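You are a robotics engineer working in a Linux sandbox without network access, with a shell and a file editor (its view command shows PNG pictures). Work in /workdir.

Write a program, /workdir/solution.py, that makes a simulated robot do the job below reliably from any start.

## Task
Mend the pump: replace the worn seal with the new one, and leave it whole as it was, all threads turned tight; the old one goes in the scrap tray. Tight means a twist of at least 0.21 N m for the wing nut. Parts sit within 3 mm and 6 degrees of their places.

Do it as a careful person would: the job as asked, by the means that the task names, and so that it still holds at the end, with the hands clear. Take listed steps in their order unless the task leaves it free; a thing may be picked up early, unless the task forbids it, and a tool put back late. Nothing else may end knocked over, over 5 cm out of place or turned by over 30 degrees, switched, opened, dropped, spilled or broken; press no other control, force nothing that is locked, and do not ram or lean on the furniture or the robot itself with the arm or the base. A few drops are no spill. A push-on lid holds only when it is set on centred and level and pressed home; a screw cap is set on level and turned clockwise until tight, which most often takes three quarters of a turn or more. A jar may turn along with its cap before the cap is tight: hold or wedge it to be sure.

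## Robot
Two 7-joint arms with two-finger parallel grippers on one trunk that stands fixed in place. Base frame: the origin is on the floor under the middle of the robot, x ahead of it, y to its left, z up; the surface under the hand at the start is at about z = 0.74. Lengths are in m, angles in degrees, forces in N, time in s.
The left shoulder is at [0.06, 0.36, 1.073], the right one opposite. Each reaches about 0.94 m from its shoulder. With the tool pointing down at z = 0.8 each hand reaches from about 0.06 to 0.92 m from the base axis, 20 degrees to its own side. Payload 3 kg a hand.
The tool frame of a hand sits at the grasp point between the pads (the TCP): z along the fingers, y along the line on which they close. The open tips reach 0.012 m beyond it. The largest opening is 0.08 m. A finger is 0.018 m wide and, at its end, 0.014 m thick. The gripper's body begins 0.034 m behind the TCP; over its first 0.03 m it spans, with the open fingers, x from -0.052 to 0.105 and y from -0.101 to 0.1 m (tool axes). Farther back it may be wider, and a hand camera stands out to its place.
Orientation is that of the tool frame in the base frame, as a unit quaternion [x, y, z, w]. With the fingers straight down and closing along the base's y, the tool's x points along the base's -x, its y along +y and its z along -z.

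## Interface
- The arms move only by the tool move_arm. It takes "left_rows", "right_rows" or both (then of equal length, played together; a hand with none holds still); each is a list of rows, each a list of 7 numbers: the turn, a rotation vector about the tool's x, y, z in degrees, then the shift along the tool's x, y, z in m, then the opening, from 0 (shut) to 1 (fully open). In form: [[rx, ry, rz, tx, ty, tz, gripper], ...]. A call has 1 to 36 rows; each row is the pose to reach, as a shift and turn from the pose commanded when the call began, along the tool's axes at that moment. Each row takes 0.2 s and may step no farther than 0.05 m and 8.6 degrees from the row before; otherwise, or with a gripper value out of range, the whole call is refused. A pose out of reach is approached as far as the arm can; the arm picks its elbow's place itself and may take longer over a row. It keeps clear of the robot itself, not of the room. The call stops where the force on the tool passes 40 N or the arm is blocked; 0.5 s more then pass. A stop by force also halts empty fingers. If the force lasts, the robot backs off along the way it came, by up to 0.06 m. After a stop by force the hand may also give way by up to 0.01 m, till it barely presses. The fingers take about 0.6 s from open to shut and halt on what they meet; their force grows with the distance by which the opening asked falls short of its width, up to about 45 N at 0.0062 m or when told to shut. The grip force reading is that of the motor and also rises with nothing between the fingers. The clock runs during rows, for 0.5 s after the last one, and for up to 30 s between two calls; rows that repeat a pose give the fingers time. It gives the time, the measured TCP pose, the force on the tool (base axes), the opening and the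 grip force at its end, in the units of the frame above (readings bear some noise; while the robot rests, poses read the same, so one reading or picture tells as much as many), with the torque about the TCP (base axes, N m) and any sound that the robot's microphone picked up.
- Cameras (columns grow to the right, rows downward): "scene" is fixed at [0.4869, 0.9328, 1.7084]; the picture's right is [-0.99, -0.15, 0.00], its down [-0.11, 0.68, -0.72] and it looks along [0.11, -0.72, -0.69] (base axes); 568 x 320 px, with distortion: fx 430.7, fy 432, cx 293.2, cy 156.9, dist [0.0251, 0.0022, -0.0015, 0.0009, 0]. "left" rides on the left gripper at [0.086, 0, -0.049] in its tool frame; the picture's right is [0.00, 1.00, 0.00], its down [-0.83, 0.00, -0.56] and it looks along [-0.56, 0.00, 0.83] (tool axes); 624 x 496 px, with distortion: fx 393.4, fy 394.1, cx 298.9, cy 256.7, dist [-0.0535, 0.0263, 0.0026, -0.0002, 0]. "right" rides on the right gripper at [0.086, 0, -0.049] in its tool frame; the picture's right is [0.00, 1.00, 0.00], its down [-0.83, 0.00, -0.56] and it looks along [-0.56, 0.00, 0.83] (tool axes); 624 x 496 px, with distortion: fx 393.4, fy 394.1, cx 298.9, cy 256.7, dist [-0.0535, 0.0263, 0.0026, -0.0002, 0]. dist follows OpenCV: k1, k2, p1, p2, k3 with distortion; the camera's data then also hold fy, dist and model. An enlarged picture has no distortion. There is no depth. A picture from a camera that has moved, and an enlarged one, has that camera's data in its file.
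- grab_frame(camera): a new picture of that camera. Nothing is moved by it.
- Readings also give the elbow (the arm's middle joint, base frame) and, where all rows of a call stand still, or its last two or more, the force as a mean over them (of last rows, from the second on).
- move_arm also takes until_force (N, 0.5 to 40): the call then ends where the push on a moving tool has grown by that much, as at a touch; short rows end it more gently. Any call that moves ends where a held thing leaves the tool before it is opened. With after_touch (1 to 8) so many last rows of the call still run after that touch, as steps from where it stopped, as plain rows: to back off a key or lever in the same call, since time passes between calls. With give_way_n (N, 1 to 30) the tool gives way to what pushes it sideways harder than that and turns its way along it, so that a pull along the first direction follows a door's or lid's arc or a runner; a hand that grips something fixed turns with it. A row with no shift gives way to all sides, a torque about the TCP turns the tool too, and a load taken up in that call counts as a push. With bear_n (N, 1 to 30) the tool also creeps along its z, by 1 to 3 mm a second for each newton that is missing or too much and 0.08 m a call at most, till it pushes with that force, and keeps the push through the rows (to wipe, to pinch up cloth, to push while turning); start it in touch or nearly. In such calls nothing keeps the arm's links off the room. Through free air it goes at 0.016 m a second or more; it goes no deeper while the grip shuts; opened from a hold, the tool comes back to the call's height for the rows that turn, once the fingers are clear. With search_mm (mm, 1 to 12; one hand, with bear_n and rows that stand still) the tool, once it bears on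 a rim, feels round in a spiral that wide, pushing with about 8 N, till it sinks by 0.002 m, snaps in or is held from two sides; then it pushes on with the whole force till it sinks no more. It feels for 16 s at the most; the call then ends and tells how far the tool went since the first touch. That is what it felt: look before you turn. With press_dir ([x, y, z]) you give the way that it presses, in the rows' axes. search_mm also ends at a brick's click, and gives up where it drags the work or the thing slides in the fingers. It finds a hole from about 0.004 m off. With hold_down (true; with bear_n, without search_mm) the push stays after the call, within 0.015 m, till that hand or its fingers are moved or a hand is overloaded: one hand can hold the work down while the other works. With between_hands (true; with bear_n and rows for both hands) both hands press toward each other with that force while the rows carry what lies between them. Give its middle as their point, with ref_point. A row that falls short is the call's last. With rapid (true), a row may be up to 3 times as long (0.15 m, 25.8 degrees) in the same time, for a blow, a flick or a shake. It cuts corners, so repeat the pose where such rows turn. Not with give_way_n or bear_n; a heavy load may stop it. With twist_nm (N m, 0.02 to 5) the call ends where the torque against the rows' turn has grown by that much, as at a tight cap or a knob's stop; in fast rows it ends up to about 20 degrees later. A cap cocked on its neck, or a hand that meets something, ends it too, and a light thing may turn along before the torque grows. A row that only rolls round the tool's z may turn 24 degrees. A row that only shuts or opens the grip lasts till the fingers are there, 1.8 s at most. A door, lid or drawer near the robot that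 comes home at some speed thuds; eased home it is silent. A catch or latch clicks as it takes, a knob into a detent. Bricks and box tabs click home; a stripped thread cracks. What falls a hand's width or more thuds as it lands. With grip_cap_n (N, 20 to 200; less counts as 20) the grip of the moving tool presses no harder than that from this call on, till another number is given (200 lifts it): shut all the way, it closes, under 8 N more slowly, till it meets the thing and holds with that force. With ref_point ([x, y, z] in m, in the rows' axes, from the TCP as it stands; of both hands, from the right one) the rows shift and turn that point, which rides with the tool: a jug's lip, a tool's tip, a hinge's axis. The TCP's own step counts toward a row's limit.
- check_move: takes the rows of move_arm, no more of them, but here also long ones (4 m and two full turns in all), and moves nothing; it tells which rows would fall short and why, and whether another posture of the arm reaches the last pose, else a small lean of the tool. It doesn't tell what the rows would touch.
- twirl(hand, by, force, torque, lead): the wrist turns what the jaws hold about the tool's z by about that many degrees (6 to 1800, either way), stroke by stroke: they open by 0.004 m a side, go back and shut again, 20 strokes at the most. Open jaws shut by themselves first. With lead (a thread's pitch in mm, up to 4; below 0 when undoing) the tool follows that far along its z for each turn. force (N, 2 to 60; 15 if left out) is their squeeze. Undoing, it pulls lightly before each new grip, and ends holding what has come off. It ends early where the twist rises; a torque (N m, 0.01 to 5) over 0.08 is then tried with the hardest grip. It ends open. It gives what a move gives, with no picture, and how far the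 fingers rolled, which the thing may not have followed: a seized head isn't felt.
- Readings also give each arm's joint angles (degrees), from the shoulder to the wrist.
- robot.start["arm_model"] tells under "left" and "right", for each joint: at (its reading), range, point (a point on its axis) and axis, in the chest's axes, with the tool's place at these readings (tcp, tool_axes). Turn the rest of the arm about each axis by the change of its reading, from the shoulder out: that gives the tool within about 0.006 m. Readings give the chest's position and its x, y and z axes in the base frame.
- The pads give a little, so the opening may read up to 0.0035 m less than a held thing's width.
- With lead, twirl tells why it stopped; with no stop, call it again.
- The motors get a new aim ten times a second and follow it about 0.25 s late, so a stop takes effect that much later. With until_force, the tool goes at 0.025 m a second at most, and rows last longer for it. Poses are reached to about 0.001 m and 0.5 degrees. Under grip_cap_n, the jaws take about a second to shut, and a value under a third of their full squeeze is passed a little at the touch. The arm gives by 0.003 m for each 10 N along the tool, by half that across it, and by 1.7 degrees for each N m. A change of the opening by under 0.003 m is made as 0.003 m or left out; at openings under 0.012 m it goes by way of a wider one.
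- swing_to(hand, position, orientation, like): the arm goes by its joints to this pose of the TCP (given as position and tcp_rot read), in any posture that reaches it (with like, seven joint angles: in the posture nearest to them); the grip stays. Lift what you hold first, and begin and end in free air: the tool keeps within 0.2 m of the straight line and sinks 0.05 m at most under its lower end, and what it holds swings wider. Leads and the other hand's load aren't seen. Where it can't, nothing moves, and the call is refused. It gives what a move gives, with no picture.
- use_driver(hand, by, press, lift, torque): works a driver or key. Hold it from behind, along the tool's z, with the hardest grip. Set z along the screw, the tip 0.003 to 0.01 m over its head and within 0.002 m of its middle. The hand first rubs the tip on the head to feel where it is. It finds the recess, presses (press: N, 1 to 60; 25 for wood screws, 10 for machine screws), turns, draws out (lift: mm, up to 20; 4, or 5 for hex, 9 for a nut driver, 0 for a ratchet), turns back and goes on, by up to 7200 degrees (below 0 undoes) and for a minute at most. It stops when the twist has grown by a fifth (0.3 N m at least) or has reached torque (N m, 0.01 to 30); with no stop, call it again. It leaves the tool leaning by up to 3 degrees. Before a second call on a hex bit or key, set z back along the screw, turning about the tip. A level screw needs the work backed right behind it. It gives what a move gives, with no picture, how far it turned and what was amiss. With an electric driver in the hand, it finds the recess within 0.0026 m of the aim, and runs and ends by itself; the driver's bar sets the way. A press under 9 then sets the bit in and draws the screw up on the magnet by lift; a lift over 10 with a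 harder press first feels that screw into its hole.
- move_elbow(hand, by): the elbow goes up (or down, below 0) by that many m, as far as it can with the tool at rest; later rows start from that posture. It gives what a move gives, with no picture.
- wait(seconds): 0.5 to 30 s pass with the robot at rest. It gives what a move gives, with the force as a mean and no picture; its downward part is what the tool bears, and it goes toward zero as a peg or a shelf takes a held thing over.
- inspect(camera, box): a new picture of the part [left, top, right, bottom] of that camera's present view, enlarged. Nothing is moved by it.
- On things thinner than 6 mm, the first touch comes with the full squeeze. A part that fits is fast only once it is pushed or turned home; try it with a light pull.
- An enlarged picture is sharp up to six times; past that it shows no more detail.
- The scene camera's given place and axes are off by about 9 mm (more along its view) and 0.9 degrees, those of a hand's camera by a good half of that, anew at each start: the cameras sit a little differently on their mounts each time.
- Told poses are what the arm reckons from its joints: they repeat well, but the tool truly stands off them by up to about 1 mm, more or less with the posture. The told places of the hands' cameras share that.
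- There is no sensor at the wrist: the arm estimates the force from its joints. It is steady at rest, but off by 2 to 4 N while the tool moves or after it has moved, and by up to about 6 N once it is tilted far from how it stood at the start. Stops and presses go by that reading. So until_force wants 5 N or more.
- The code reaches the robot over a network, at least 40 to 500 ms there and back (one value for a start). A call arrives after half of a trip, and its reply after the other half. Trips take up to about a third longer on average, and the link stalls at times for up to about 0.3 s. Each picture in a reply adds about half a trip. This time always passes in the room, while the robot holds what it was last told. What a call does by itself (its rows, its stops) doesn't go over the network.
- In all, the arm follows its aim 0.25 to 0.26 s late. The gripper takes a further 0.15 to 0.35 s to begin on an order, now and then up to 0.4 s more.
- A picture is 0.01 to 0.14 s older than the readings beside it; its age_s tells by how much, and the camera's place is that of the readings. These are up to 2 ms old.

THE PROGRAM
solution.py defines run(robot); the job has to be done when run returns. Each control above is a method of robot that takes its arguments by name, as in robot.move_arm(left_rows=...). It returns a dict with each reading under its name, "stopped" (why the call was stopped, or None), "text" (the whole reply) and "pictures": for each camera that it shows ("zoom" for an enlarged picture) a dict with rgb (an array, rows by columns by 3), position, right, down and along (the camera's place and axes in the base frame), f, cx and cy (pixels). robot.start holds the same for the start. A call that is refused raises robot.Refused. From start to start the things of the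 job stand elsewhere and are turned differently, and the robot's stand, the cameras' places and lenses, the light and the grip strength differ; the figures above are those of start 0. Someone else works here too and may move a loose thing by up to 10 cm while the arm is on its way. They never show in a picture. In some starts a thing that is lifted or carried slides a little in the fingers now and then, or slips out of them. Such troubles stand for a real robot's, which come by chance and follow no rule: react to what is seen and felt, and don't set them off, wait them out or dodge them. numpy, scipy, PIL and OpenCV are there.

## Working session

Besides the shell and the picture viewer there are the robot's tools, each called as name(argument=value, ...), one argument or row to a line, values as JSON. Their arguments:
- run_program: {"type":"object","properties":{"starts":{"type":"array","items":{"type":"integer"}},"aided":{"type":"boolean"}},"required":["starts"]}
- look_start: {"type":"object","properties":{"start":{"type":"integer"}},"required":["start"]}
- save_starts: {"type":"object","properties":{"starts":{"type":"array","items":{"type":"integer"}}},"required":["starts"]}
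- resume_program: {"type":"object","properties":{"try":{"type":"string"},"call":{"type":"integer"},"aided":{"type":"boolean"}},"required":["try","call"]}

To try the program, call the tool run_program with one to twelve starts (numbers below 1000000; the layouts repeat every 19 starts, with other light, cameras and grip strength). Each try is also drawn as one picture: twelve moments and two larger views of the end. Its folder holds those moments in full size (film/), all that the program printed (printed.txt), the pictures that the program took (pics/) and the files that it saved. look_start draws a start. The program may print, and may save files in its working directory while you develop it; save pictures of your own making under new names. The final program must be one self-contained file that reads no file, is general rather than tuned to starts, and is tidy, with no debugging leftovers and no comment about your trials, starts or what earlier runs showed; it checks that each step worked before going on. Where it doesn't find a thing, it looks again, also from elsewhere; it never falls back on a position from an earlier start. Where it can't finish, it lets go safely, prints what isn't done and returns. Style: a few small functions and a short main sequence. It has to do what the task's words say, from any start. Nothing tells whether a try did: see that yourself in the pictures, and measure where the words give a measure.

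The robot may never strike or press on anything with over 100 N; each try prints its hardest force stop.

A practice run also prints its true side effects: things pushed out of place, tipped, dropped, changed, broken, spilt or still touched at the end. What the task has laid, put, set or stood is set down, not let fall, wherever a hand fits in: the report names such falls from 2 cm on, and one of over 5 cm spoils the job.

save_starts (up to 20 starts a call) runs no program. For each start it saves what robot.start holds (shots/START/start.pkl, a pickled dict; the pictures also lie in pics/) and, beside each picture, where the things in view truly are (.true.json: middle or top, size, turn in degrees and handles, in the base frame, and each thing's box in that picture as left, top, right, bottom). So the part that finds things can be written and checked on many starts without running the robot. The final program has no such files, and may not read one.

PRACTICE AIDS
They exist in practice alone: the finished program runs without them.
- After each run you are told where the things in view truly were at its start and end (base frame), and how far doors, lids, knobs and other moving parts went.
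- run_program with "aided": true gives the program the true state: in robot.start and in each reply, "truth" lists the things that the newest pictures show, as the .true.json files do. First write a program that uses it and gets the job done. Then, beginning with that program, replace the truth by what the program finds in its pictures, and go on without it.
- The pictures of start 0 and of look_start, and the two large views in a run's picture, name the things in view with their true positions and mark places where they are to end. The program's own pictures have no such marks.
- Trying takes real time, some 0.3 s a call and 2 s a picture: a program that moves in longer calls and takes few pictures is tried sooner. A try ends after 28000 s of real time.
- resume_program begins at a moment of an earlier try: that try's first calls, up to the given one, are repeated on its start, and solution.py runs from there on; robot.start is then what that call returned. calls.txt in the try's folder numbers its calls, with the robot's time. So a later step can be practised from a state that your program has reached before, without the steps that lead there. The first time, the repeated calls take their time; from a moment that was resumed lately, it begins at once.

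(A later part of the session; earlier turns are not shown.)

```bash
cd /workdir/dev; cat p2_arm.py p3_bench.py
```

```text
# Moving. An aim is x, y, z of the TCP, the tool's lean about x and y, and its yaw.

DOWN = frame(turn=(0, 180, 0))
TIP = 0.0125
PALM = Shape([np.vstack([box((-22, 22), (-100, 100), (-34,)), box((-33, 33), (-102, 102), (-50, -100))]),
              box((-52, -25), (-18, 18), (-34, -80)), box((68, 105), (-18, 18), (-34, -75)),
              box((30, 70), (-6, 6), (-55, -90)), lathe((55, -100), (65, -260), sides=8)], spacing=8)
FINGER = Shape([np.vstack([box((-9, 9), (0, 14), (12,)), box((-10, 10), (0, 20.5), (-12,))]),
                np.vstack([box((-10, 10), (7, 20.5), (-12,)), box((-11, 11), (12, 26.5), (-34,))])], spacing=3)


def tool_pose(aim):
    return frame(aim[:3], (aim[3], aim[4], 0)) @ upright(yaw=aim[5]) @ DOWN


def aim_of(pose, near):
    """The aim for a tool pose, with the yaw that is nearest to a given one."""
    axis = np.cross((0, 0, -1), pose[:3, 2])
    lean = axis / (np.linalg.norm(axis) + 1e-12) * np.degrees(np.arccos(np.clip(-pose[2, 2], -1, 1)))
    yaw = yaw_of(frame(turn=-lean) @ pose @ DOWN)
    return np.array([*pose[:3, 3], *lean[:2], near + (yaw - near + 180) % 360 - 180])


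def leaning(yaw, lean):
    """The tool leaning about the line on which the fingers close. With a lean above 0 the camera goes up."""
    return upright(yaw=yaw) @ frame(turn=(0, lean, 0)) @ DOWN


def dip(lean):
    """How far the fingers reach below the TCP."""
    return TIP * np.cos(np.radians(lean)) + 0.009 * abs(np.sin(np.radians(lean)))


def shifted(aim, x=0.0, y=0.0, z=0.0, yaw=0.0):
    return np.asarray(aim) + (x, y, z, 0, 0, yaw)


def backed(aim, distance):
    return shifted(aim, *(-distance * tool_pose(aim)[:3, 2]))


def line(start, end, step=0.04, turn=7.0):
    """Evenly spaced aims after start, up to end."""
    change = end - start
    count = max(np.linalg.norm(change[:3]) / step, (np.linalg.norm(change[3:5]) + abs(change[5])) / turn, 1)
    return list(np.linspace(start, end, int(np.ceil(count - 1e-6)) + 1)[1:])


class Arm:
    def __init__(self, robot, side):
        self.robot, self.side, self.reply = robot, side, robot.start
        self.sign = 1 if side == 'left' else -1
        self.aim, self.opening = aim_of(self.pose(), 0), 0.08
        self.home = np.array([0.36, 0.42 * self.sign, 1.08, 0, 0, 0])
        self.shoulder = robot.start['chest position'] + np.array(robot.start['arm_model'][side]['point'][1])
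        self.lens, self.mount = View(robot.start['pictures'][side]), np.eye(4)
        self.lens.told = between(self.pose(), self.lens.told)
        self.load, self.hold, self.least_gap, self.sounds = None, None, 0.0, ''

    def read(self, what):
        return np.array(self.reply[f'{self.side}_{what}'], float)

    def pose(self):
        return frame(self.read('position'), Rotation.from_quat(self.read('tcp_rot')).as_rotvec(degrees=True))

    def aim_for(self, pose):
        return aim_of(pose, -60 * self.sign)

    def reaches(self, aim):
        """Whether the upper arm and forearm span the way to the wrist, and the wrist can bend and turn so far."""
        axis = tool_pose(aim)[:3, 2]
        way = aim[:3] - 0.207 * axis - self.shoulder
        along, across = way @ axis, np.linalg.norm(np.cross(way, axis)) - 0.088
        span = np.hypot(along, across)
        if not 0.25 < span < 0.709:
            return False
        bend = np.degrees(np.arctan2(across, along) - np.arccos((span ** 2 + 0.0476) / (0.786 * span)))
        return bend > -13 and -200 <= aim[5] * self.sign <= 80

    def pieces(self, aim, opening):
        tool = tool_pose(aim)
        pieces = [Thing('palm', PALM, pose=tool)]
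        if self.load:
            pieces.append(replace(self.load, pose=tool @ self.hold))
        return pieces + [Thing('finger', FINGER, pose=tool @ upright(yaw=turn) @ upright(y=opening / 2))
                         for turn in (0, 180)]

    def call(self, control, **arguments):
        """Use a control that moves the arm. Tells whether it ran to its end, and checks that the load is still held."""
        try:
            self.reply = getattr(self.robot, control)(**arguments)
        except self.robot.Refused as refusal:
            self.aim = self.aim_for(self.pose())
            raise Trouble(f'the {self.side} arm refused a move: {refusal}') from None
        self.sounds += self.reply.get('heard') or ''
        if self.reply['stopped']:
            self.aim = self.aim_for(self.pose())
        if self.load and self.opening == 0 and self.read('finger_gap') < self.least_gap:
            thing = self.load
            thing.pose = self.pose() @ self.hold
            self.let_go(thing)
            raise Trouble(f'the {thing.name} left the fingers')
        return not self.reply['stopped']

    def rows(self, steps):
        """Pairs of aim and opening, as the robot takes them."""
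        rows, turn = [], np.zeros(3)
        for aim, opening in steps:
            change = between(tool_pose(self.aim), tool_pose(aim))
            before, turn = turn, turn_of(change)
            if np.linalg.norm(turn - before) > 180:
                turn -= 360 * turn / np.linalg.norm(turn)
            rows.append([float(value) for value in (*turn, *change[:3, 3], min(1, opening / 0.08))])
        return {f'{self.side}_rows': rows}

    def play(self, steps, **guards):
        """Go through pairs of aim and opening. Tells whether the arm got to the end of them."""
        for first in range(0, len(steps), 36):
            rows = self.rows(steps[first:first + 36])
            self.aim, self.opening = steps[first:first + 36][-1]
            if not self.call('move_arm', **rows, **guards):
                return False
        return True

    def move(self, *aims, opening=None, step=0.04, turn=7.0, **guards):
        opening = self.opening if opening is None else opening
        aims = [self.aim, *map(np.array, aims)]
        path = [aim for start, end in zip(aims, aims[1:]) for aim in line(start, end, step, turn)]
        return self.play([(aim, opening) for aim in path + aims[-1:]], **guards)

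    def go(self, *aims, **how):
        """Move through free air, and check that the hand arrives."""
        if not self.move(*aims, **how) or np.linalg.norm(self.read('position') - self.aim[:3]) > 0.006:
            self.aim = self.aim_for(self.pose())
            raise Trouble(f'the {self.side} hand did not get to its aim: {self.reply["stopped"] or "out of reach"}')

    def settle(self, aim, like=None):
        """Go to an aim, and be rid of the drift that stops leave in the commanded pose. Joint angles may be given."""
        self.go(aim)
        turn = Rotation.from_matrix(tool_pose(aim)[:3, :3]).as_quat()
        self.call('swing_to', hand=self.side, position=aim[:3].tolist(), orientation=turn.tolist(),
                  like=list(like or self.reply[f'{self.side}_joint angles']))

    def lower(self, aim, force=8):
        """Move slowly to an aim. Tells whether the way was free; a touch counts when it is felt twice."""
        return any(self.move(aim, step=0.003, until_force=force) for _ in range(2))

    def grip(self, opening):
        self.play([(self.aim, opening)] * 2)
        return float(self.read('finger_gap'))

    def let_go(self, thing):
        self.load = None
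        self.grip(max(self.read('finger_gap'), thing.width) + thing.play)
        self.move(backed(self.aim, HOVER))

    def look(self, point=None, radius=None, blockers=()):
        """An enlarged picture of a ball around a point, or of all that the camera sees."""
        size = np.array(self.lens.log.shape[1::-1])
        middle = half = size / 2
        if point is not None:
            point = carry(np.linalg.inv(self.pose()), point)
            self.lens.mount = self.mount
            distance = np.linalg.norm(point - self.lens.eye())
            half = half * np.clip(1.15 * self.lens.f * radius / distance / half[1], 1 / 6, 1)
            middle = np.clip(self.lens.project(point), half, size - half)
        corners = [int(value) for value in (*(middle - half), *(middle + half))]
        picture = self.robot.inspect(camera=self.side, box=corners)['pictures']['zoom']
        _, *own = self.pieces(self.aim_for(self.pose()), self.read('finger_gap'))
        view = View(picture, self.mount, [*blockers, *own])
        view.told[:3, 3] = (self.pose() @ self.lens.told)[:3, 3]
        return view

    def check_hold(self):
        """See how the load sits: it may have turned as the fingers shut, or slid in them since."""
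        thing, tool = self.load, self.pose()
        view = self.look(carry(tool @ self.hold, thing.shape.middle), thing.shape.radius + 0.006)
        view.told = between(tool, view.told)
        view.blockers = [replace(finger, pose=between(tool, finger.pose)) for finger in view.blockers[-2:]]
        slides = box((0,), np.linspace(-0.001, 0.001, 5), np.linspace(-0.002, 0.008, 21))
        seen, hold = refine(view, thing, best_pose(view, thing.shape, [self.hold], slides, 0.0005)[1], (1, 2))
        if seen < SEEN - 0.07:
            raise Trouble(f'the {thing.name} sits askew in the fingers')
        self.hold = hold


# The bench: where things are, and where a hand has room

class Bench:
    def __init__(self, robot):
        self.left, self.right = Arm(robot, 'left'), Arm(robot, 'right')
        self.things = make_things()
        self.pump = self.things['pump']
        self.height, self.wood, self.views, self.misses = 0.74, None, [], []

    def partner(self, arm):
        return self.right if arm is self.left else self.left

    def others(self, *but):
        but = (*but, self.left.load, self.right.load)
        return [thing for thing in self.things.values() if thing.pose is not None and thing not in but]

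    def seat(self, part):
        return self.pump.pose @ part.seat

    def on_pump(self, part):
        """Whether a part is on its shaft or stud, at whatever height."""
        offset = between(self.seat(part), part.pose)
        return np.linalg.norm(offset[:2, 3]) < 0.004 and offset[2, 3] > -0.004 and tilt_of(offset) < 20

    def stands(self, thing):
        return tilt_of(thing.pose) < 1 and abs(thing.pose[2, 3] - self.height) < 0.001

    def room(self, arm, aim, opening, *but):
        """The least distance from a hand and its load to the things, and from its body to the bench."""
        least = min(0.02, carry(tool_pose(aim), PALM.corners)[:, 2].min() - self.height)
        for a, b in product(arm.pieces(aim, opening), self.others(*but)):
            if b.distance(a.middle) - a.shape.radius < least and a.distance(b.middle) - b.shape.radius < least:
                least = min(least, *(d.distance(carry(c.pose, c.shape.skin)).min() for c, d in ((a, b), (b, a))))
        return least

    def raised(self, arm, aim, opening):
        """An aim, raised till the hand and its load pass over the bench and all things."""
        pieces = arm.pieces(aim, opening)
        lift = max(0, self.height + 0.015 - min(piece.bottom for piece in pieces))
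        for a, b in product(pieces, self.others()):
            if np.linalg.norm((a.middle - b.middle)[:2]) < a.shape.radius + b.shape.radius + 0.02:
                for c, d, way in ((a, b, 0.4), (b, a, -0.4)):
                    points = carry(between(d.pose, c.pose), c.shape.skin)
                    lift = max(lift, 0.4 * d.shape.passage(points, way * d.pose[2:3, :3], 0.01).max())
        return shifted(aim, z=lift)

    def travel(self, arm, aim, opening=None):
        """Go to an aim over whatever is in the way: an empty hand high, a load low and gently."""
        other = self.partner(arm)
        if aim is not arm.home and np.abs(other.aim - other.home).max() > 0.01:
            self.travel(other, other.home)
        if aim is not arm.home and not arm.load and abs(arm.read('joint angles')[2]) > 45:
            self.travel(arm, arm.home)  # the upper arm has twisted by and by
            arm.settle(arm.home, arm.robot.start[f'{arm.side}_joint angles'])
        gap = max(arm.read('finger_gap'), opening or 0)
        path = np.array([arm.aim, *line(arm.aim, aim, 0.025 if arm.load else 0.04)])
        path[:, 2] = self.height + arm.load.grip + 0.025 if arm.load else np.maximum(path[:, 2], self.height + 0.08)
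        heights = np.pad([self.raised(arm, place, gap)[2] for place in path], 1, mode='edge')
        path[:, 2] = np.max([heights[:-2], heights[1:-1], heights[2:]], axis=0)
        arm.go(*path, aim, opening=opening, step=0.025 if arm.load else 0.048)

    def sight(self, arm, thing, span=0.008):
        """Whether a thing shows near where it is thought to be. If so, its pose is brought up to date."""
        seen, pose = spot(arm.look(thing.middle, thing.shape.radius + span, self.others(thing)), thing, span)
        if seen > SEEN:
            thing.pose = pose
        return seen > SEEN


# Looking for a thing that has fallen or was moved

def resting_places(bench, thing, span):
    """Where within span a thing may have come to rest, on the bench or on other things, the nearest first."""
    level = (*thing.pose[:2, 3], bench.height) + grid(span, 0.006)
    places = [level]
    for other in bench.others(thing):
        near = level[np.linalg.norm((level - other.middle)[:, :2], axis=1) < other.shape.radius]
        for top in other.shape.tops:
            above = near + (0, 0, other.pose[2, 3] + top - bench.height)
            places.append(above[other.distance(above - (0, 0, 0.001)) < thing.shape.radius - 0.011])
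    places = np.vstack(places)
    places = places[places[:, 0] > 0.28]
    for other in bench.others(thing):
        places = places[other.distance(places + (0, 0, 0.004)) > 0.002]
    if thing.seat is not None:
        places = np.vstack([places, carry(bench.seat(thing), box((0,), (0,), np.arange(0, 0.04, 0.003)))])
    return places[np.argsort(np.linalg.norm((places - thing.middle)[:, :2], axis=1))]


def lookout(bench, arm, thing, side, height):
    """Bring a hand to where its camera looks at a thing from one side, or as near to that as it gets."""
    yaw = side * arm.sign
    aim = np.array([*carry(upright(*thing.middle[:2], bench.height, yaw), (0.05 - height / 2, 0, height)), 0, 0, yaw])
    while not arm.reaches(aim) or bench.room(arm, aim, 0.08) < 0.02:
        aim[:3] += 0.05 * (arm.home[:3] - aim[:3])
    bench.travel(arm, aim, 0.08)


def scan(bench, arm, thing, span, askew):
    """Look closely at each spot in view that is not bare wood. Gives the likeliest finds with their pictures."""
    shape, others, finds = thing.shape, bench.others(thing), []
    view, places, step = arm.look(blockers=others), resting_places(bench, thing, span), shape.radius / 14
    big = shape.radius > 0.04
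    places = places[view.tinted(replace(thing, pose=np.eye(4)), bench.wood, places) if big
                    else view.busy(places + shape.middle)]
    places = places[view.shows(places[:, None] + ring(0.007, shape.middle[2] * 2, sides=4)).sum(axis=1) > 1]
    while len(places):
        near = np.linalg.norm(places - places[0], axis=1) < 0.04
        middle, tile, places = places[near].mean(axis=0), places[near], places[~near]
        view = arm.look(middle + shape.middle, 0.03 + shape.radius, others)
        shifts = (tile[:, None] - middle + grid(0.0022, step)).reshape(-1, 3)
        _, pose = best_pose(view, shape, [frame(middle) @ pose for pose in thing.attitudes(askew)], shifts, step)
        pose = fit([view], shape, fit([view], shape, pose, 1.5 * step), step, (0, 1, 3, 4, 5))
        finds.append((view.agreement(shape, pose), replace(thing, pose=pose), view))
    return [find[1:] for find in sorted(finds, key=lambda find: -find[0])[:4] if find[0] > SEEN - 0.05]


def confirm(bench, arm, thing, find, view, side):
    """Check a find from another side, also for which end is up. If it holds, the thing gets its pose."""
    lookout(bench, arm, find, side, 0.19)
    views = [view, arm.look(find.middle, find.shape.radius + 0.015, bench.others(thing))]
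    ends = [find.pose, find.pose @ frame((0, 0, 2 * find.shape.middle[2]), (180, 0, 0))]
    fits = [replace(find, pose=triangulate(views, replace(find, pose=pose), 0.012, find.shape.radius / 12, range(6)))
            for pose in ends]
    find = max(fits, key=lambda each: evidence(views, each))
    if (agreement(views, find) < SEEN or min(agreement([each], find) for each in views) < SEEN - 0.1
            or find.bottom < bench.height - 0.004 or any(other.encloses(find) for other in bench.others(thing))
            or thing.tint and not any(each.tinted(find, bench.wood) for each in views)):
        return False
    level = tilt_of(find.pose) < 8 and abs(find.pose[2, 3] - bench.height) < 0.002
    thing.pose = upright(*find.pose[:2, 3], bench.height, yaw_of(find.pose)) if level else find.pose
    return True


def hunt(bench, thing):
    """Look for a thing from all sides: near where it was last, farther off, lying askew, and all over the bench."""
    sides = (0, -90, 75, -180)
    looks = [(thing.pose, side, *how) for how in ((0.12, False), (0.3, False), (0.15, True)) for side in sides]
    spread = [upright(x, bench.pump.pose[1, 3] + y) for x, y in product((0.42, 0.7), (-0.5, -0.25, 0, 0.25))]
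    looks += [(centre, side, 0.16, False) for side in sides[:2] for centre in spread]
    for centre, side, span, askew in looks:
        arm, thing.pose = bench.left if centre[1, 3] > -0.1 else bench.right, centre
        lookout(bench, arm, thing, side, 0.25)
        for find, view in scan(bench, arm, thing, span, askew):
            for other_side in sorted(sides, key=lambda each: abs(each - side))[1:3]:
                if confirm(bench, arm, thing, find, view, other_side):
                    return
    raise Lost(f'the {thing.name} is nowhere to be seen')


# Picking up and setting down. Ways of doing so have a cost; one by which a thing is left lying costs this much:

LYING = 400
LEANS = (-25, -12, 0, 10, 20, 30, 40, 50)

# The leans at which a hand can let go of a thing, each with the level that the bench may then have at most
STANCES = [(leaning(0, lean), min(-dip(lean) - 0.001, carry(leaning(0, lean), PALM.corners)[:, 2].min() - 0.003))
           for lean in (*LEANS, 60, 70, 80)]


def cheapest(bench, choices, *but):
    """Of choices of cost, arm, aim and opening, the cheapest that is in reach, has room and has not failed before."""
    fine, least = [], np.inf
    for cost, arm, aim, opening in sorted(choices, key=lambda choice: choice[0]):
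        if cost < least and arm.reaches(aim) and arm.reaches(backed(aim, HOVER)):
            rooms = np.array([bench.room(arm, backed(aim, back), opening, *but) for back in (0, 0.01, 0.03, HOVER)])
            cost += 4000 * np.maximum(0, 0.012 - rooms).sum()
            cost += 100 * sum(np.all(np.abs(aim - miss) < (0.01, 0.01, 0.005, 12, 12, 25)) for miss in bench.misses)
            if np.all(rooms > (-0.001, -0.001, 0.001, 0.001)) and cost < least:  # the last stretch is gone by touch
                fine, least = [arm, aim, opening], cost
    return fine


def releases(thing, hold):
    """Tool poses at which to let go of a thing at the origin, each with its cost.

    It should stand, or tip onto its foot, or else lie on its side and not on its head, and it should not fall far.
    """
    for tool, floor in STANCES:
        held = replace(thing, pose=tool @ hold)
        tilt, fall = tilt_of(held.pose), max(0, held.bottom - floor)
        cost = 3 * tilt if tilt < thing.rights else LYING * (1 + (tilt > 120)) + 3 * abs(tilt - 88)
        yield cost + 5000 * fall, upright(*-held.pose[:2, 3], fall - held.bottom) @ tool


def grasps(thing):
    """Tool poses at which the fingers can shut on a thing, each with its cost and the opening that it needs.

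    They take it about its middle or, at a cost and where it does not taper, by its top.
    """
    tilt, corners = tilt_of(thing.pose), carry(thing.pose, thing.shape.corners)
    lying = 40 < tilt < 140
    yaw = np.degrees(np.arctan2(thing.pose[1, 2], thing.pose[0, 2])) if lying else yaw_of(thing.pose)
    deep = (*thing.middle[:2], max(thing.bottom + 0.002, thing.middle[2] - TIP))
    if tilt < 40:
        deep = carry(thing.pose, (0, 0, thing.grip - 0.008)) - (0, 0, TIP - 0.008)
    top = corners[corners[:, 2] > corners[:, 2].max() - 0.008]
    shallow = (*(top.min(axis=0) + top.max(axis=0))[:2] / 2, top[:, 2].max() - 0.008)
    for tips, turn, lean in product((deep, shallow), range(0, 360, 15), LEANS):
        tool = frame(tips) @ upright(z=dip(lean)) @ leaning(yaw + turn, lean)
        hold, (x, y, z) = between(tool, thing.pose), carry(np.linalg.inv(tool), corners).T
        pinched, width, below = (2 * np.abs(y[(z < TIP + more) & (np.abs(x) < 0.012 + more)]).max(initial=0)
                                 for more in (-0.003, 0, 0.003))
        if tips is deep or below < pinched + 0.002:
            cost = 40 * (lean != 0) + 80 * (tips is shallow) + min(cost for cost, _ in releases(thing, hold))
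            cost += 2 * tilt_of(hold @ DOWN) * (tilt < 40) + 200 * (turn % 180 > 0) * (lying or thing.shape is NUT)
            for risk, play in ((0, 0.009), (60, 0.004)):
                yield cost + risk, tool, max(width, thing.width * (tips is deep)) + play


def choose_grasp(bench, thing, first):
    """An arm, the first if it can, with an aim and opening at which it sees a thing and takes it best."""
    choices, others, top = [], bench.others(thing), thing.middle + ring(0.006, thing.shape.middle[2], sides=4)
    for arm, (cost, tool, opening) in product((first, bench.partner(first)), grasps(thing)):
        aim, eye = arm.aim_for(tool), carry(tool, arm.lens.eye() - (0, 0, HOVER))
        if arm.reaches(aim) and opening < 0.08 and all(other.hides(top, eye).sum() < 2 for other in others):
            choices.append((cost + abs(aim[5] + 20 * arm.sign) / 10 + 150 * (arm is not first), arm, aim, opening))
    choice = cheapest(bench, choices, thing)
    if not choice:
        raise Trouble(f'no hand can get at the {thing.name}')
    return choice


def take(bench, thing, arm, aim, opening):
    """Look at a thing from just short of an aim, and shut the fingers on it. Tells whether they hold it as usual."""
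    hold = between(tool_pose(aim), thing.pose)
    bench.misses.append(aim)
    bench.travel(arm, backed(aim, HOVER), opening)
    if not bench.sight(arm, thing):
        raise Trouble(f'the {thing.name} is not where it was')
    aim = aim_of(thing.pose @ np.linalg.inv(hold), aim[5])
    arm.settle(backed(aim, 0.022))
    gap = arm.grip(0) if arm.lower(aim) or arm.aim[2] < aim[2] + 0.002 else 0
    usual = abs(gap - thing.width) < 0.002
    if not usual and (gap < 0.0015 or bench.on_pump(thing)):
        arm.let_go(thing)
        raise Trouble(f'the fingers missed the {thing.name}')
    arm.load, arm.hold, arm.least_gap = thing, hold, 0.6 * min(gap, thing.width)
    bench.misses.clear()
    return usual


def free_places(bench, arm, then):
    """Places on bare bench with room all round and in an arm's reach: first the near ones with a free way there."""
    shape, places = arm.load.shape, bench.pump.pose[:3, 3] + grid(0.3, 0.02)
    for other in bench.others():
        tall = max(*other.shape.tops, *shape.tops) > 0.04
        places = places[other.distance(places + (0, 0, 0.003)) > (0.085 if tall else 0.035) + shape.radius]
    costs = np.linalg.norm(places[:, :2] - (max(0.52, arm.aim[0] - 0.1), arm.aim[1]), axis=1)
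    for other in bench.others(bench.pump):
        ways = np.linspace(arm.aim[:2], places[:, :2], 20) - other.middle[:2]
        costs += 0.1 * (np.linalg.norm(ways, axis=2).min(axis=0) < min(other.shape.radius, 0.07) + shape.radius)
    for place in places[np.argsort(costs)]:
        rim = place + ring(shape.radius + 0.02, 0)
        tints = (sample(view.log, view.project(rim)) - bench.wood for view in bench.views if view.shows(rim).all())
        reached = (then.reaches(np.array([*place + spare, 0, 0, 0])) for spare in ((0.03, 0, 0.015), (-0.04, 0, 0.1)))
        if all(reached) and any(np.quantile(np.ptp(tint, axis=1), 0.9) < 0.3 for tint in tints):
            yield place


def landings(arm):
    """Aims at which to let go of a load at the origin, with their costs. If it lies, it should point ahead."""
    for (cost, tool), turn in product(releases(arm.load, arm.hold), range(-180, 81, 20)):
        tool = upright(yaw=turn * arm.sign) @ tool
        yield cost + abs(turn + 20) / 10 + 50 * (1 - (tool @ arm.hold)[0, 2]) * (cost >= LYING), arm.aim_for(tool)


def set_down(bench, arm, places, *but):
    """Carry a load to the first of some places that the hand can get to, leave it there and see how it rests."""
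    thing, options = arm.load, list(landings(arm))
    opening = arm.read('finger_gap') + thing.play
    for limit, place in product((LYING, 2 * LYING, np.inf), islice(places, 60)):
        choices = [(cost, arm, shifted(aim, *place), opening) for cost, aim in options if cost < limit]
        choice = cheapest(bench, choices, *but)
        if choice:
            break
    else:
        raise Trouble(f'there is no place for the {thing.name}')
    aim = choice[1]
    bench.travel(arm, shifted(aim, z=0.018))
    landed = arm.lower(shifted(aim, z=-0.0005), 14 if thing.shape is COVER else 7)
    pose = arm.pose() @ arm.hold
    thing.pose = upright(*pose[:2, 3], place[2], yaw_of(pose))
    landed = tilt_of(pose) < 8 and (landed or arm.aim[2] < aim[2] + 0.005)
    arm.let_go(thing)
    if not (landed and bench.sight(arm, thing)):
        hunt(bench, thing)


def park(bench, arm, then):
    set_down(bench, arm, free_places(bench, arm, then))


def pick(bench, thing, first):
    """Lift a thing from wherever it is. Gives the arm, and whether it holds the thing squarely."""
    arm, aim, opening = choose_grasp(bench, thing, first)
    square = take(bench, thing, arm, aim, opening) and bench.stands(thing) and np.abs(aim[3:5]).max() < 1
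    arm.go(backed(arm.aim, 0.025), step=0.015)
    return arm, square


def fetch(bench, arm, thing, squarely=True):
    """Get a thing into a hand. If it has toppled, or is hard to get at, it is first stood on bare bench."""
    for _ in range(8):
        taker, square = pick(bench, thing, arm)
        if taker is arm and (square or not squarely):
            return
        park(bench, taker, arm)
    raise Trouble(f'the {thing.name} cannot be taken as needed')
```

```bash
cd /workdir/dev; cat p4_job.py
```

```text
# Getting to know the bench

def find_pump(bench):
    """The pump, as pictures from three places agree on it: a drawing on the leaflet may pass for it in one."""
    left, pump = bench.left, replace(bench.pump, shape=WHOLE_PUMP, symmetry=90, pose=upright(0.65, 0.1, bench.height))
    for places in (((0.38, 0.3), (0.38, 0.0), (0.54, 0.1)), ((0.48, -0.08), (0.48, 0.28), (0.46, 0.1))):
        bench.views = []
        for x, y in places:
            bench.travel(left, np.array([x, y, 1.1, 0, 0, 0]))
            bench.views.insert(0, left.look())
        bench.wood = np.median(bench.views[0].log, axis=(0, 1))
        for view in bench.views:
            find = replace(pump, pose=search(view, pump, 0.35, bench.wood)[1])
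            scores, poses = zip(*(search(each, find, 0.035) for each in bench.views))
            if np.mean(scores) > 0.33:
                return replace(pump, pose=poses[0])
    raise Lost('the pump is nowhere to be seen')


def feel_height(left, pump):
    """The height of the bench, from a touch on the top of the pump."""
    top = np.array([*carry(pump.pose, (0, 0, max(pump.shape.tops) + TIP)), 0, 0, 20])
    left.go(shifted(top, z=0.012), opening=0.022)
    if left.lower(shifted(top, z=-0.015), 5):
        raise Trouble('the top of the pump cannot be felt')
    height = left.read('position')[2] - TIP - max(pump.shape.tops)
    left.go(shifted(top, z=0.05))
    return height


def calibrate_left(bench, pump):
    """Fit the pump's pose and the left camera's mount to pictures of the pump from all round."""
    left, views = bench.left, []
    for x, y, z, yaw in ((-0.06, -0.13, 0.32, 0), (-0.06, 0.13, 0.32, 0), (-0.03, 0.03, 0.2, 70), (-0.04, 0, 0.2, 0),
                         (0, -0.03, 0.2, -80), (0, 0, 0.21, -170), (0, 0, 0.16, -110), (0, 0, 0.16, 20)):
        left.move([*(pump.pose[:3, 3] + (x, y, z)), 0, 0, yaw])
        views.append(left.look(pump.middle, 0.2 if z > 0.3 else 0.09))
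    pump.pose = triangulate(views, pump, 0.025, 0.004, (0, 1, 5), calibrate=True)
    pump.pose = max((pump.pose @ upright(yaw=turn) for turn in range(0, 360, 90)),
                    key=lambda pose: agreement(views, replace(pump, pose=pose)))
    if agreement(views, pump) < SEEN:
        raise Trouble('the pictures do not show the pump clearly')
    pump.pose[2, 3] = bench.height = feel_height(left, pump)
    pump.pose = triangulate(views, pump, 0.025, 0.004, (0, 1, 5), calibrate=True)
    bench.views += views[:2]
    for each in (left, *bench.views):
        each.mount = views[0].mount


def calibrate_right(bench, pump):
    views = []
    for x, y, yaw in ((-0.05, -0.17, 80), (-0.14, -0.1, 50), (-0.14, -0.1, 15)):
        bench.travel(bench.right, np.array([*(pump.pose[:3, 3] + (x, y, 0.22)), 0, 0, yaw]))
        views.append(bench.right.look(pump.middle, 0.11))
    triangulate(views, pump, 0.025, 0.004, (), calibrate=True)
    bench.right.mount = views[0].mount


def survey(bench):
    pump = find_pump(bench)
    calibrate_left(bench, pump)
    bench.pump.pose = pump.pose
    for part in bench.things.values():
        if part.seat is not None and part.name != 'new seal':
            part.pose = bench.seat(part)
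    for name, ahead in (('leaflet', 0.15), ('tray', 0), ('new seal', 0)):
        thing = bench.things[name]
        thing.pose = upright(*pump.pose[:3, 3] + (ahead, 0, 0))
        for view in bench.views:
            view.blockers = [*map(replace, bench.others(thing)), *view.blockers[-2:]]
        seen, pose = max((spot(view, thing, 0.33, bench.wood) for view in bench.views[:1] + bench.views[3:]),
                         key=lambda find: find[0])
        if seen > SEEN:
            thing.pose = pose
        else:
            hunt(bench, thing)
    calibrate_right(bench, pump)


# Taking the pump apart

def over(part, yaw, height=0.0):
    """The aim at which a part is gripped from straight above, or one that much higher."""
    return np.array([*carry(part.pose, (0, 0, part.grip + height)), 0, 0, yaw])


def wing_yaw(nut, least):
    """The yaw, from the least one on, at which the fingers lie along a nut's wings."""
    return least + (yaw_of(nut.pose) - least) % 180


def seated(bench, part):
    """Whether the left camera shows a part at its place in the pump."""
    seat = bench.seat(part)
    part.pose = seat @ upright(yaw=yaw_of(between(seat, part.pose)))
    return bench.sight(bench.left, part, 0.004) and np.linalg.norm(part.pose[:3, 3] - seat[:3, 3]) < 0.002


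def stroke_end(nut):
    """The higher yaw of a nut's strokes: there the fingers open past the casing's neck, not against it."""
    outward = np.degrees(np.arctan2(nut.seat[1, 3], nut.seat[0, 3]))
    return np.clip((outward + 60) % 180 - 60, -20, 80)


def stroke(start, yaw):
    """Steps that turn a nut to a yaw and follow its thread."""
    end = shifted(start, z=PITCH * (yaw - start[5]) / 360, yaw=yaw - start[5])
    return [(aim, 0) for aim in line(start, end, turn=22.5)]


def regrip(start, yaw, gap):
    """Steps that let go of a nut, swing back over its wings and shut on it again at another yaw."""
    end = shifted(start, yaw=yaw - start[5])
    swing = [shifted(start, z=0.018), *line(shifted(start, z=0.018), shifted(end, z=0.018), turn=22.5)]
    return [(start, 0)] + [(aim, gap) for aim in (start, *swing, swing[-1], end, end)] + [(end, 0)]


def comes_along(arm, steps):
    """Run steps and then pull a little. Tells whether the hand rose, or what it holds is fast."""
    pulled = shifted(steps[-1][0], z=0.0045)
    if not arm.play(steps + [(pulled, 0)]):
        raise Trouble(f'the {arm.load.name} jams: {arm.reply["stopped"]}')
    return arm.read('position')[2] > pulled[2] - 0.0015


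def unscrew(bench, nut):
    left, end, seat = bench.left, stroke_end(nut), bench.seat(nut)
    bench.travel(left, over(nut, wing_yaw(nut, end - 200), HOVER), nut.opening)
    bench.sight(left, nut)
    take(bench, nut, left, over(nut, wing_yaw(nut, end - 200)), nut.opening)
    steps = [(shifted(left.aim, *(seat[:2, 3] - left.aim[:2])), 0)]
    for _ in range(20):
        steps += stroke(steps[-1][0], end)
        if steps[-1][0][2] < seat[2, 3] + nut.grip + THREAD - 0.0005:
            left.play(steps)
        elif comes_along(left, steps):
            return
        steps = regrip(steps[-1][0], end - 180, nut.opening)
    left.let_go(nut)
    raise Trouble(f'the {nut.name} does not come off')


def lift(bench, height):
    """Draw the left hand's load up its shaft or studs, till its foot is at a height over the bench."""
    left, part = bench.left, bench.left.load
    if not left.move(shifted(left.aim, z=bench.height + height + part.grip - left.aim[2]), step=0.004):
        left.let_go(part)
        raise Trouble(f'the {part.name} is stuck')


def pull_off(bench, part):
    take(bench, part, bench.left, over(part, -20), part.opening)
    lift(bench, 0.1)


def prise_off(bench, impeller):
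    """Lift the impeller off the shaft's hexagon, and rock it till the seal that clings under it lets go."""
    left = bench.left
    seals = [seal for seal in bench.others() if seal.shape is SEAL and bench.on_pump(seal)]
    take(bench, impeller, left, over(impeller, -20), impeller.opening)
    for angle in (12, 14, 16):
        lift(bench, 0.084)
        pivot = upright(z=impeller.grip - 0.003)
        rocks = [pivot @ frame(turn=(turn, 0, 0)) @ np.linalg.inv(pivot) for turn in (angle, -angle)]
        left.move(*(left.aim_for(tool_pose(left.aim) @ rock) for rock in rocks), left.aim, turn=4)
        lift(bench, 0.103)
        if all(seated(bench, seal) for seal in seals):
            return
    lift(bench, 0.064)
    left.let_go(impeller)
    raise Trouble('the seal does not let go of the impeller')


def remove(bench, part):
    """Get a part off the pump and onto the bench."""
    if bench.on_pump(part):
        {NUT: unscrew, IMPELLER: prise_off}.get(part.shape, pull_off)(bench, part)
        park(bench, bench.left, bench.left)
    elif not bench.stands(part) or bench.pump.distance(part.middle) < 0.03 + part.shape.radius:
        park(bench, pick(bench, part, bench.left)[0], bench.left)


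def in_tray(tray, thing):
    return np.all(np.abs(carry(np.linalg.inv(tray.pose), thing.middle)) < (0.044, 0.033, 0.02))


def scrap(bench, seal):
    tray = bench.things['tray']
    if in_tray(tray, seal):
        return
    arm = bench.left if bench.left.reaches(np.array([*tray.middle + (0.02, 0, 0), 0, 0, 0])) else bench.right
    if bench.on_pump(seal):
        pull_off(bench, seal)
        if arm is bench.right:
            park(bench, bench.left, arm)
    if not arm.load:
        fetch(bench, arm, seal, squarely=False)
    set_down(bench, arm, carry(tray.pose, sorted(grid(0.015, 0.015) + (0, 0, 0.004), key=np.linalg.norm)), tray)
    if not bench.sight(arm, tray, 0.015):
        hunt(bench, tray)
    if not in_tray(tray, seal):
        raise Trouble(f'the {seal.name} is not in the tray')


# Putting it together

def seating(bench, part, yaw):
    """The aim, as near to a yaw as the part allows, at which the left hand holds it on its seat."""
    aims = [bench.left.aim_for(bench.seat(part) @ upright(yaw=turn) @ np.linalg.inv(bench.left.hold))
            for turn in range(0, 360, {IMPELLER: 60, COVER: 360}.get(part.shape, 1))]
    return min(aims, key=lambda aim: abs(aim[5] - yaw))


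def bring(bench, part, height, yaw=-20):
    """Fetch a part and hold it over its seat, its foot at a height over the bench. Gives the aim that seats it."""
    left = bench.left
    if bench.on_pump(part):
        remove(bench, part)
    fetch(bench, left, part)
    bench.travel(left, shifted(seating(bench, part, yaw), z=height - part.seat[2, 3]))
    left.check_hold()
    aim = seating(bench, part, yaw)
    left.settle(shifted(aim, z=height - part.seat[2, 3]))
    return aim


def leave(bench, part):
    """Let go of a part in the pump, and see that it sits at its place."""
    part.pose = bench.left.pose() @ bench.left.hold
    bench.left.let_go(part)
    if not seated(bench, part):
        raise Trouble(f'the {part.name} is not in its place')


def ease_on(bench, part):
    """Lower a part onto its seat. Where it catches on an edge, try a little to each side, the near one first."""
    left = bench.left
    aim = bring(bench, part, 0.101)
    for x, y, _ in ((0, 0, 0), *-ring(0.0008, 0, sides=5)):
        left.move(shifted(aim, x, y, left.read('position')[2] - aim[2] + 0.001))
        left.lower(shifted(aim, x, y), 14)
        if left.read('position')[2] < aim[2] + 0.004:
            return
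    raise Trouble(f'the {part.name} does not go down to its seat')


def slide_on(bench, part):
    ease_on(bench, part)
    leave(bench, part)


def press_on(bench, part):
    """Push a part onto its seat, harder and harder, till it is heard to snap home."""
    left = bench.left
    left.sounds = ''
    ease_on(bench, part)
    aim = left.aim
    for depth in np.arange(0.004, 0.026, 0.0015):
        if 'snap' in left.sounds or not left.move(shifted(aim, z=-depth), step=0.002):
            break
    left.move(aim)
    if 'snap' not in left.sounds:
        raise Trouble(f'the {part.name} does not snap home')
    leave(bench, part)


def run_down(left, nut, steps, bottom):
    """Turn a nut stroke by stroke till the twist rises near the bottom of its thread, or twice in one stroke."""
    for _ in range(16):
        start, end = steps[-1][0], steps[-1][0][5]
        left.play(regrip(start, end + 180, nut.opening))
        steps = stroke(left.aim, end)
        if not left.play(steps, twist_nm=0.35):
            if steps[-1][0][2] < bottom or not left.play(stroke(left.aim, end), twist_nm=0.35):
                return


def tighten(bench, nut):
    """Take a nut by its wings and turn it till the twist is well over what is asked, or prises the fingers apart."""
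    left = bench.left
    for _ in range(3):
        aim = over(nut, wing_yaw(nut, -100), 0.009)
        left.settle(backed(aim, 0.02))
        left.lower(aim)
        prised, tight = left.grip(0) + 0.0012, False
        enough = max(0, left.read('wrist_torque')[2]) + TIGHT
        while left.aim[5] > -195 and not tight:
            left.move(shifted(left.aim, yaw=-5))
            tight = left.read('wrist_torque')[2] > enough or left.read('finger_gap') > prised
        nut.pose = bench.seat(nut) @ upright(yaw=left.aim[5])
        left.let_go(nut)
        if tight and seated(bench, nut):
            return
    raise Trouble(f'the {nut.name} does not get tight')


def screw_on(bench, nut):
    left = bench.left
    home = bring(bench, nut, 0.098, stroke_end(nut))
    start = shifted(home, z=THREAD - 0.0002)
    left.lower(start, 10)
    steps = stroke(start, start[5] - 180)
    if comes_along(left, steps):
        raise Trouble(f'the {nut.name} does not take the thread')
    run_down(left, nut, steps, home[2] + 0.0005)
    leave(bench, nut)
    tighten(bench, nut)


# The job

def persist(step, bench, part):
    """Do a step. After a trouble put down what is held, look for the part and begin the step again."""
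    for attempt in range(10):
        try:
            for arm in (bench.left, bench.right):
                if arm.load:
                    park(bench, arm, bench.left)
            if attempt:
                hunt(bench, part)
            return step(bench, part)
        except Lost:
            raise
        except Trouble as trouble:
            print('Trying again:', trouble)
    raise Trouble(f'too many troubles with the {part.name}')


def withdraw(bench):
    """Put down whatever is still held, and take both hands away."""
    for arm in (bench.left, bench.right):
        with suppress(Trouble):
            if arm.load:
                park(bench, arm, arm)
        with suppress(Trouble):
            if arm.load:
                arm.lower(shifted(arm.aim, z=bench.height - arm.aim[2]))
                arm.let_go(arm.load)
        with suppress(Trouble):
            bench.travel(arm, arm.home)


NUTS = ['wing nut 1', 'wing nut 2', 'wing nut 3']
STEPS = [*((remove, name) for name in (*NUTS, 'casing', 'retainer', 'impeller')), (scrap, 'worn seal'),
         (slide_on, 'new seal'), (slide_on, 'impeller'), (press_on, 'retainer'), (slide_on, 'casing'),
         *((screw_on, name) for name in reversed(NUTS))]


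def run(robot):
    bench, steps = Bench(robot), list(STEPS)
    try:
        survey(bench)
        while steps:
            step, name = steps[0]
            persist(step, bench, bench.things[name])
            steps.pop(0)
        print('The pump is mended and the worn seal is in the tray.')
    except Trouble as trouble:
        print(f'Stopped because {trouble}. Not done:', '; '.join(f'{step.__name__} {name}' for step, name in steps))
    withdraw(bench)
```

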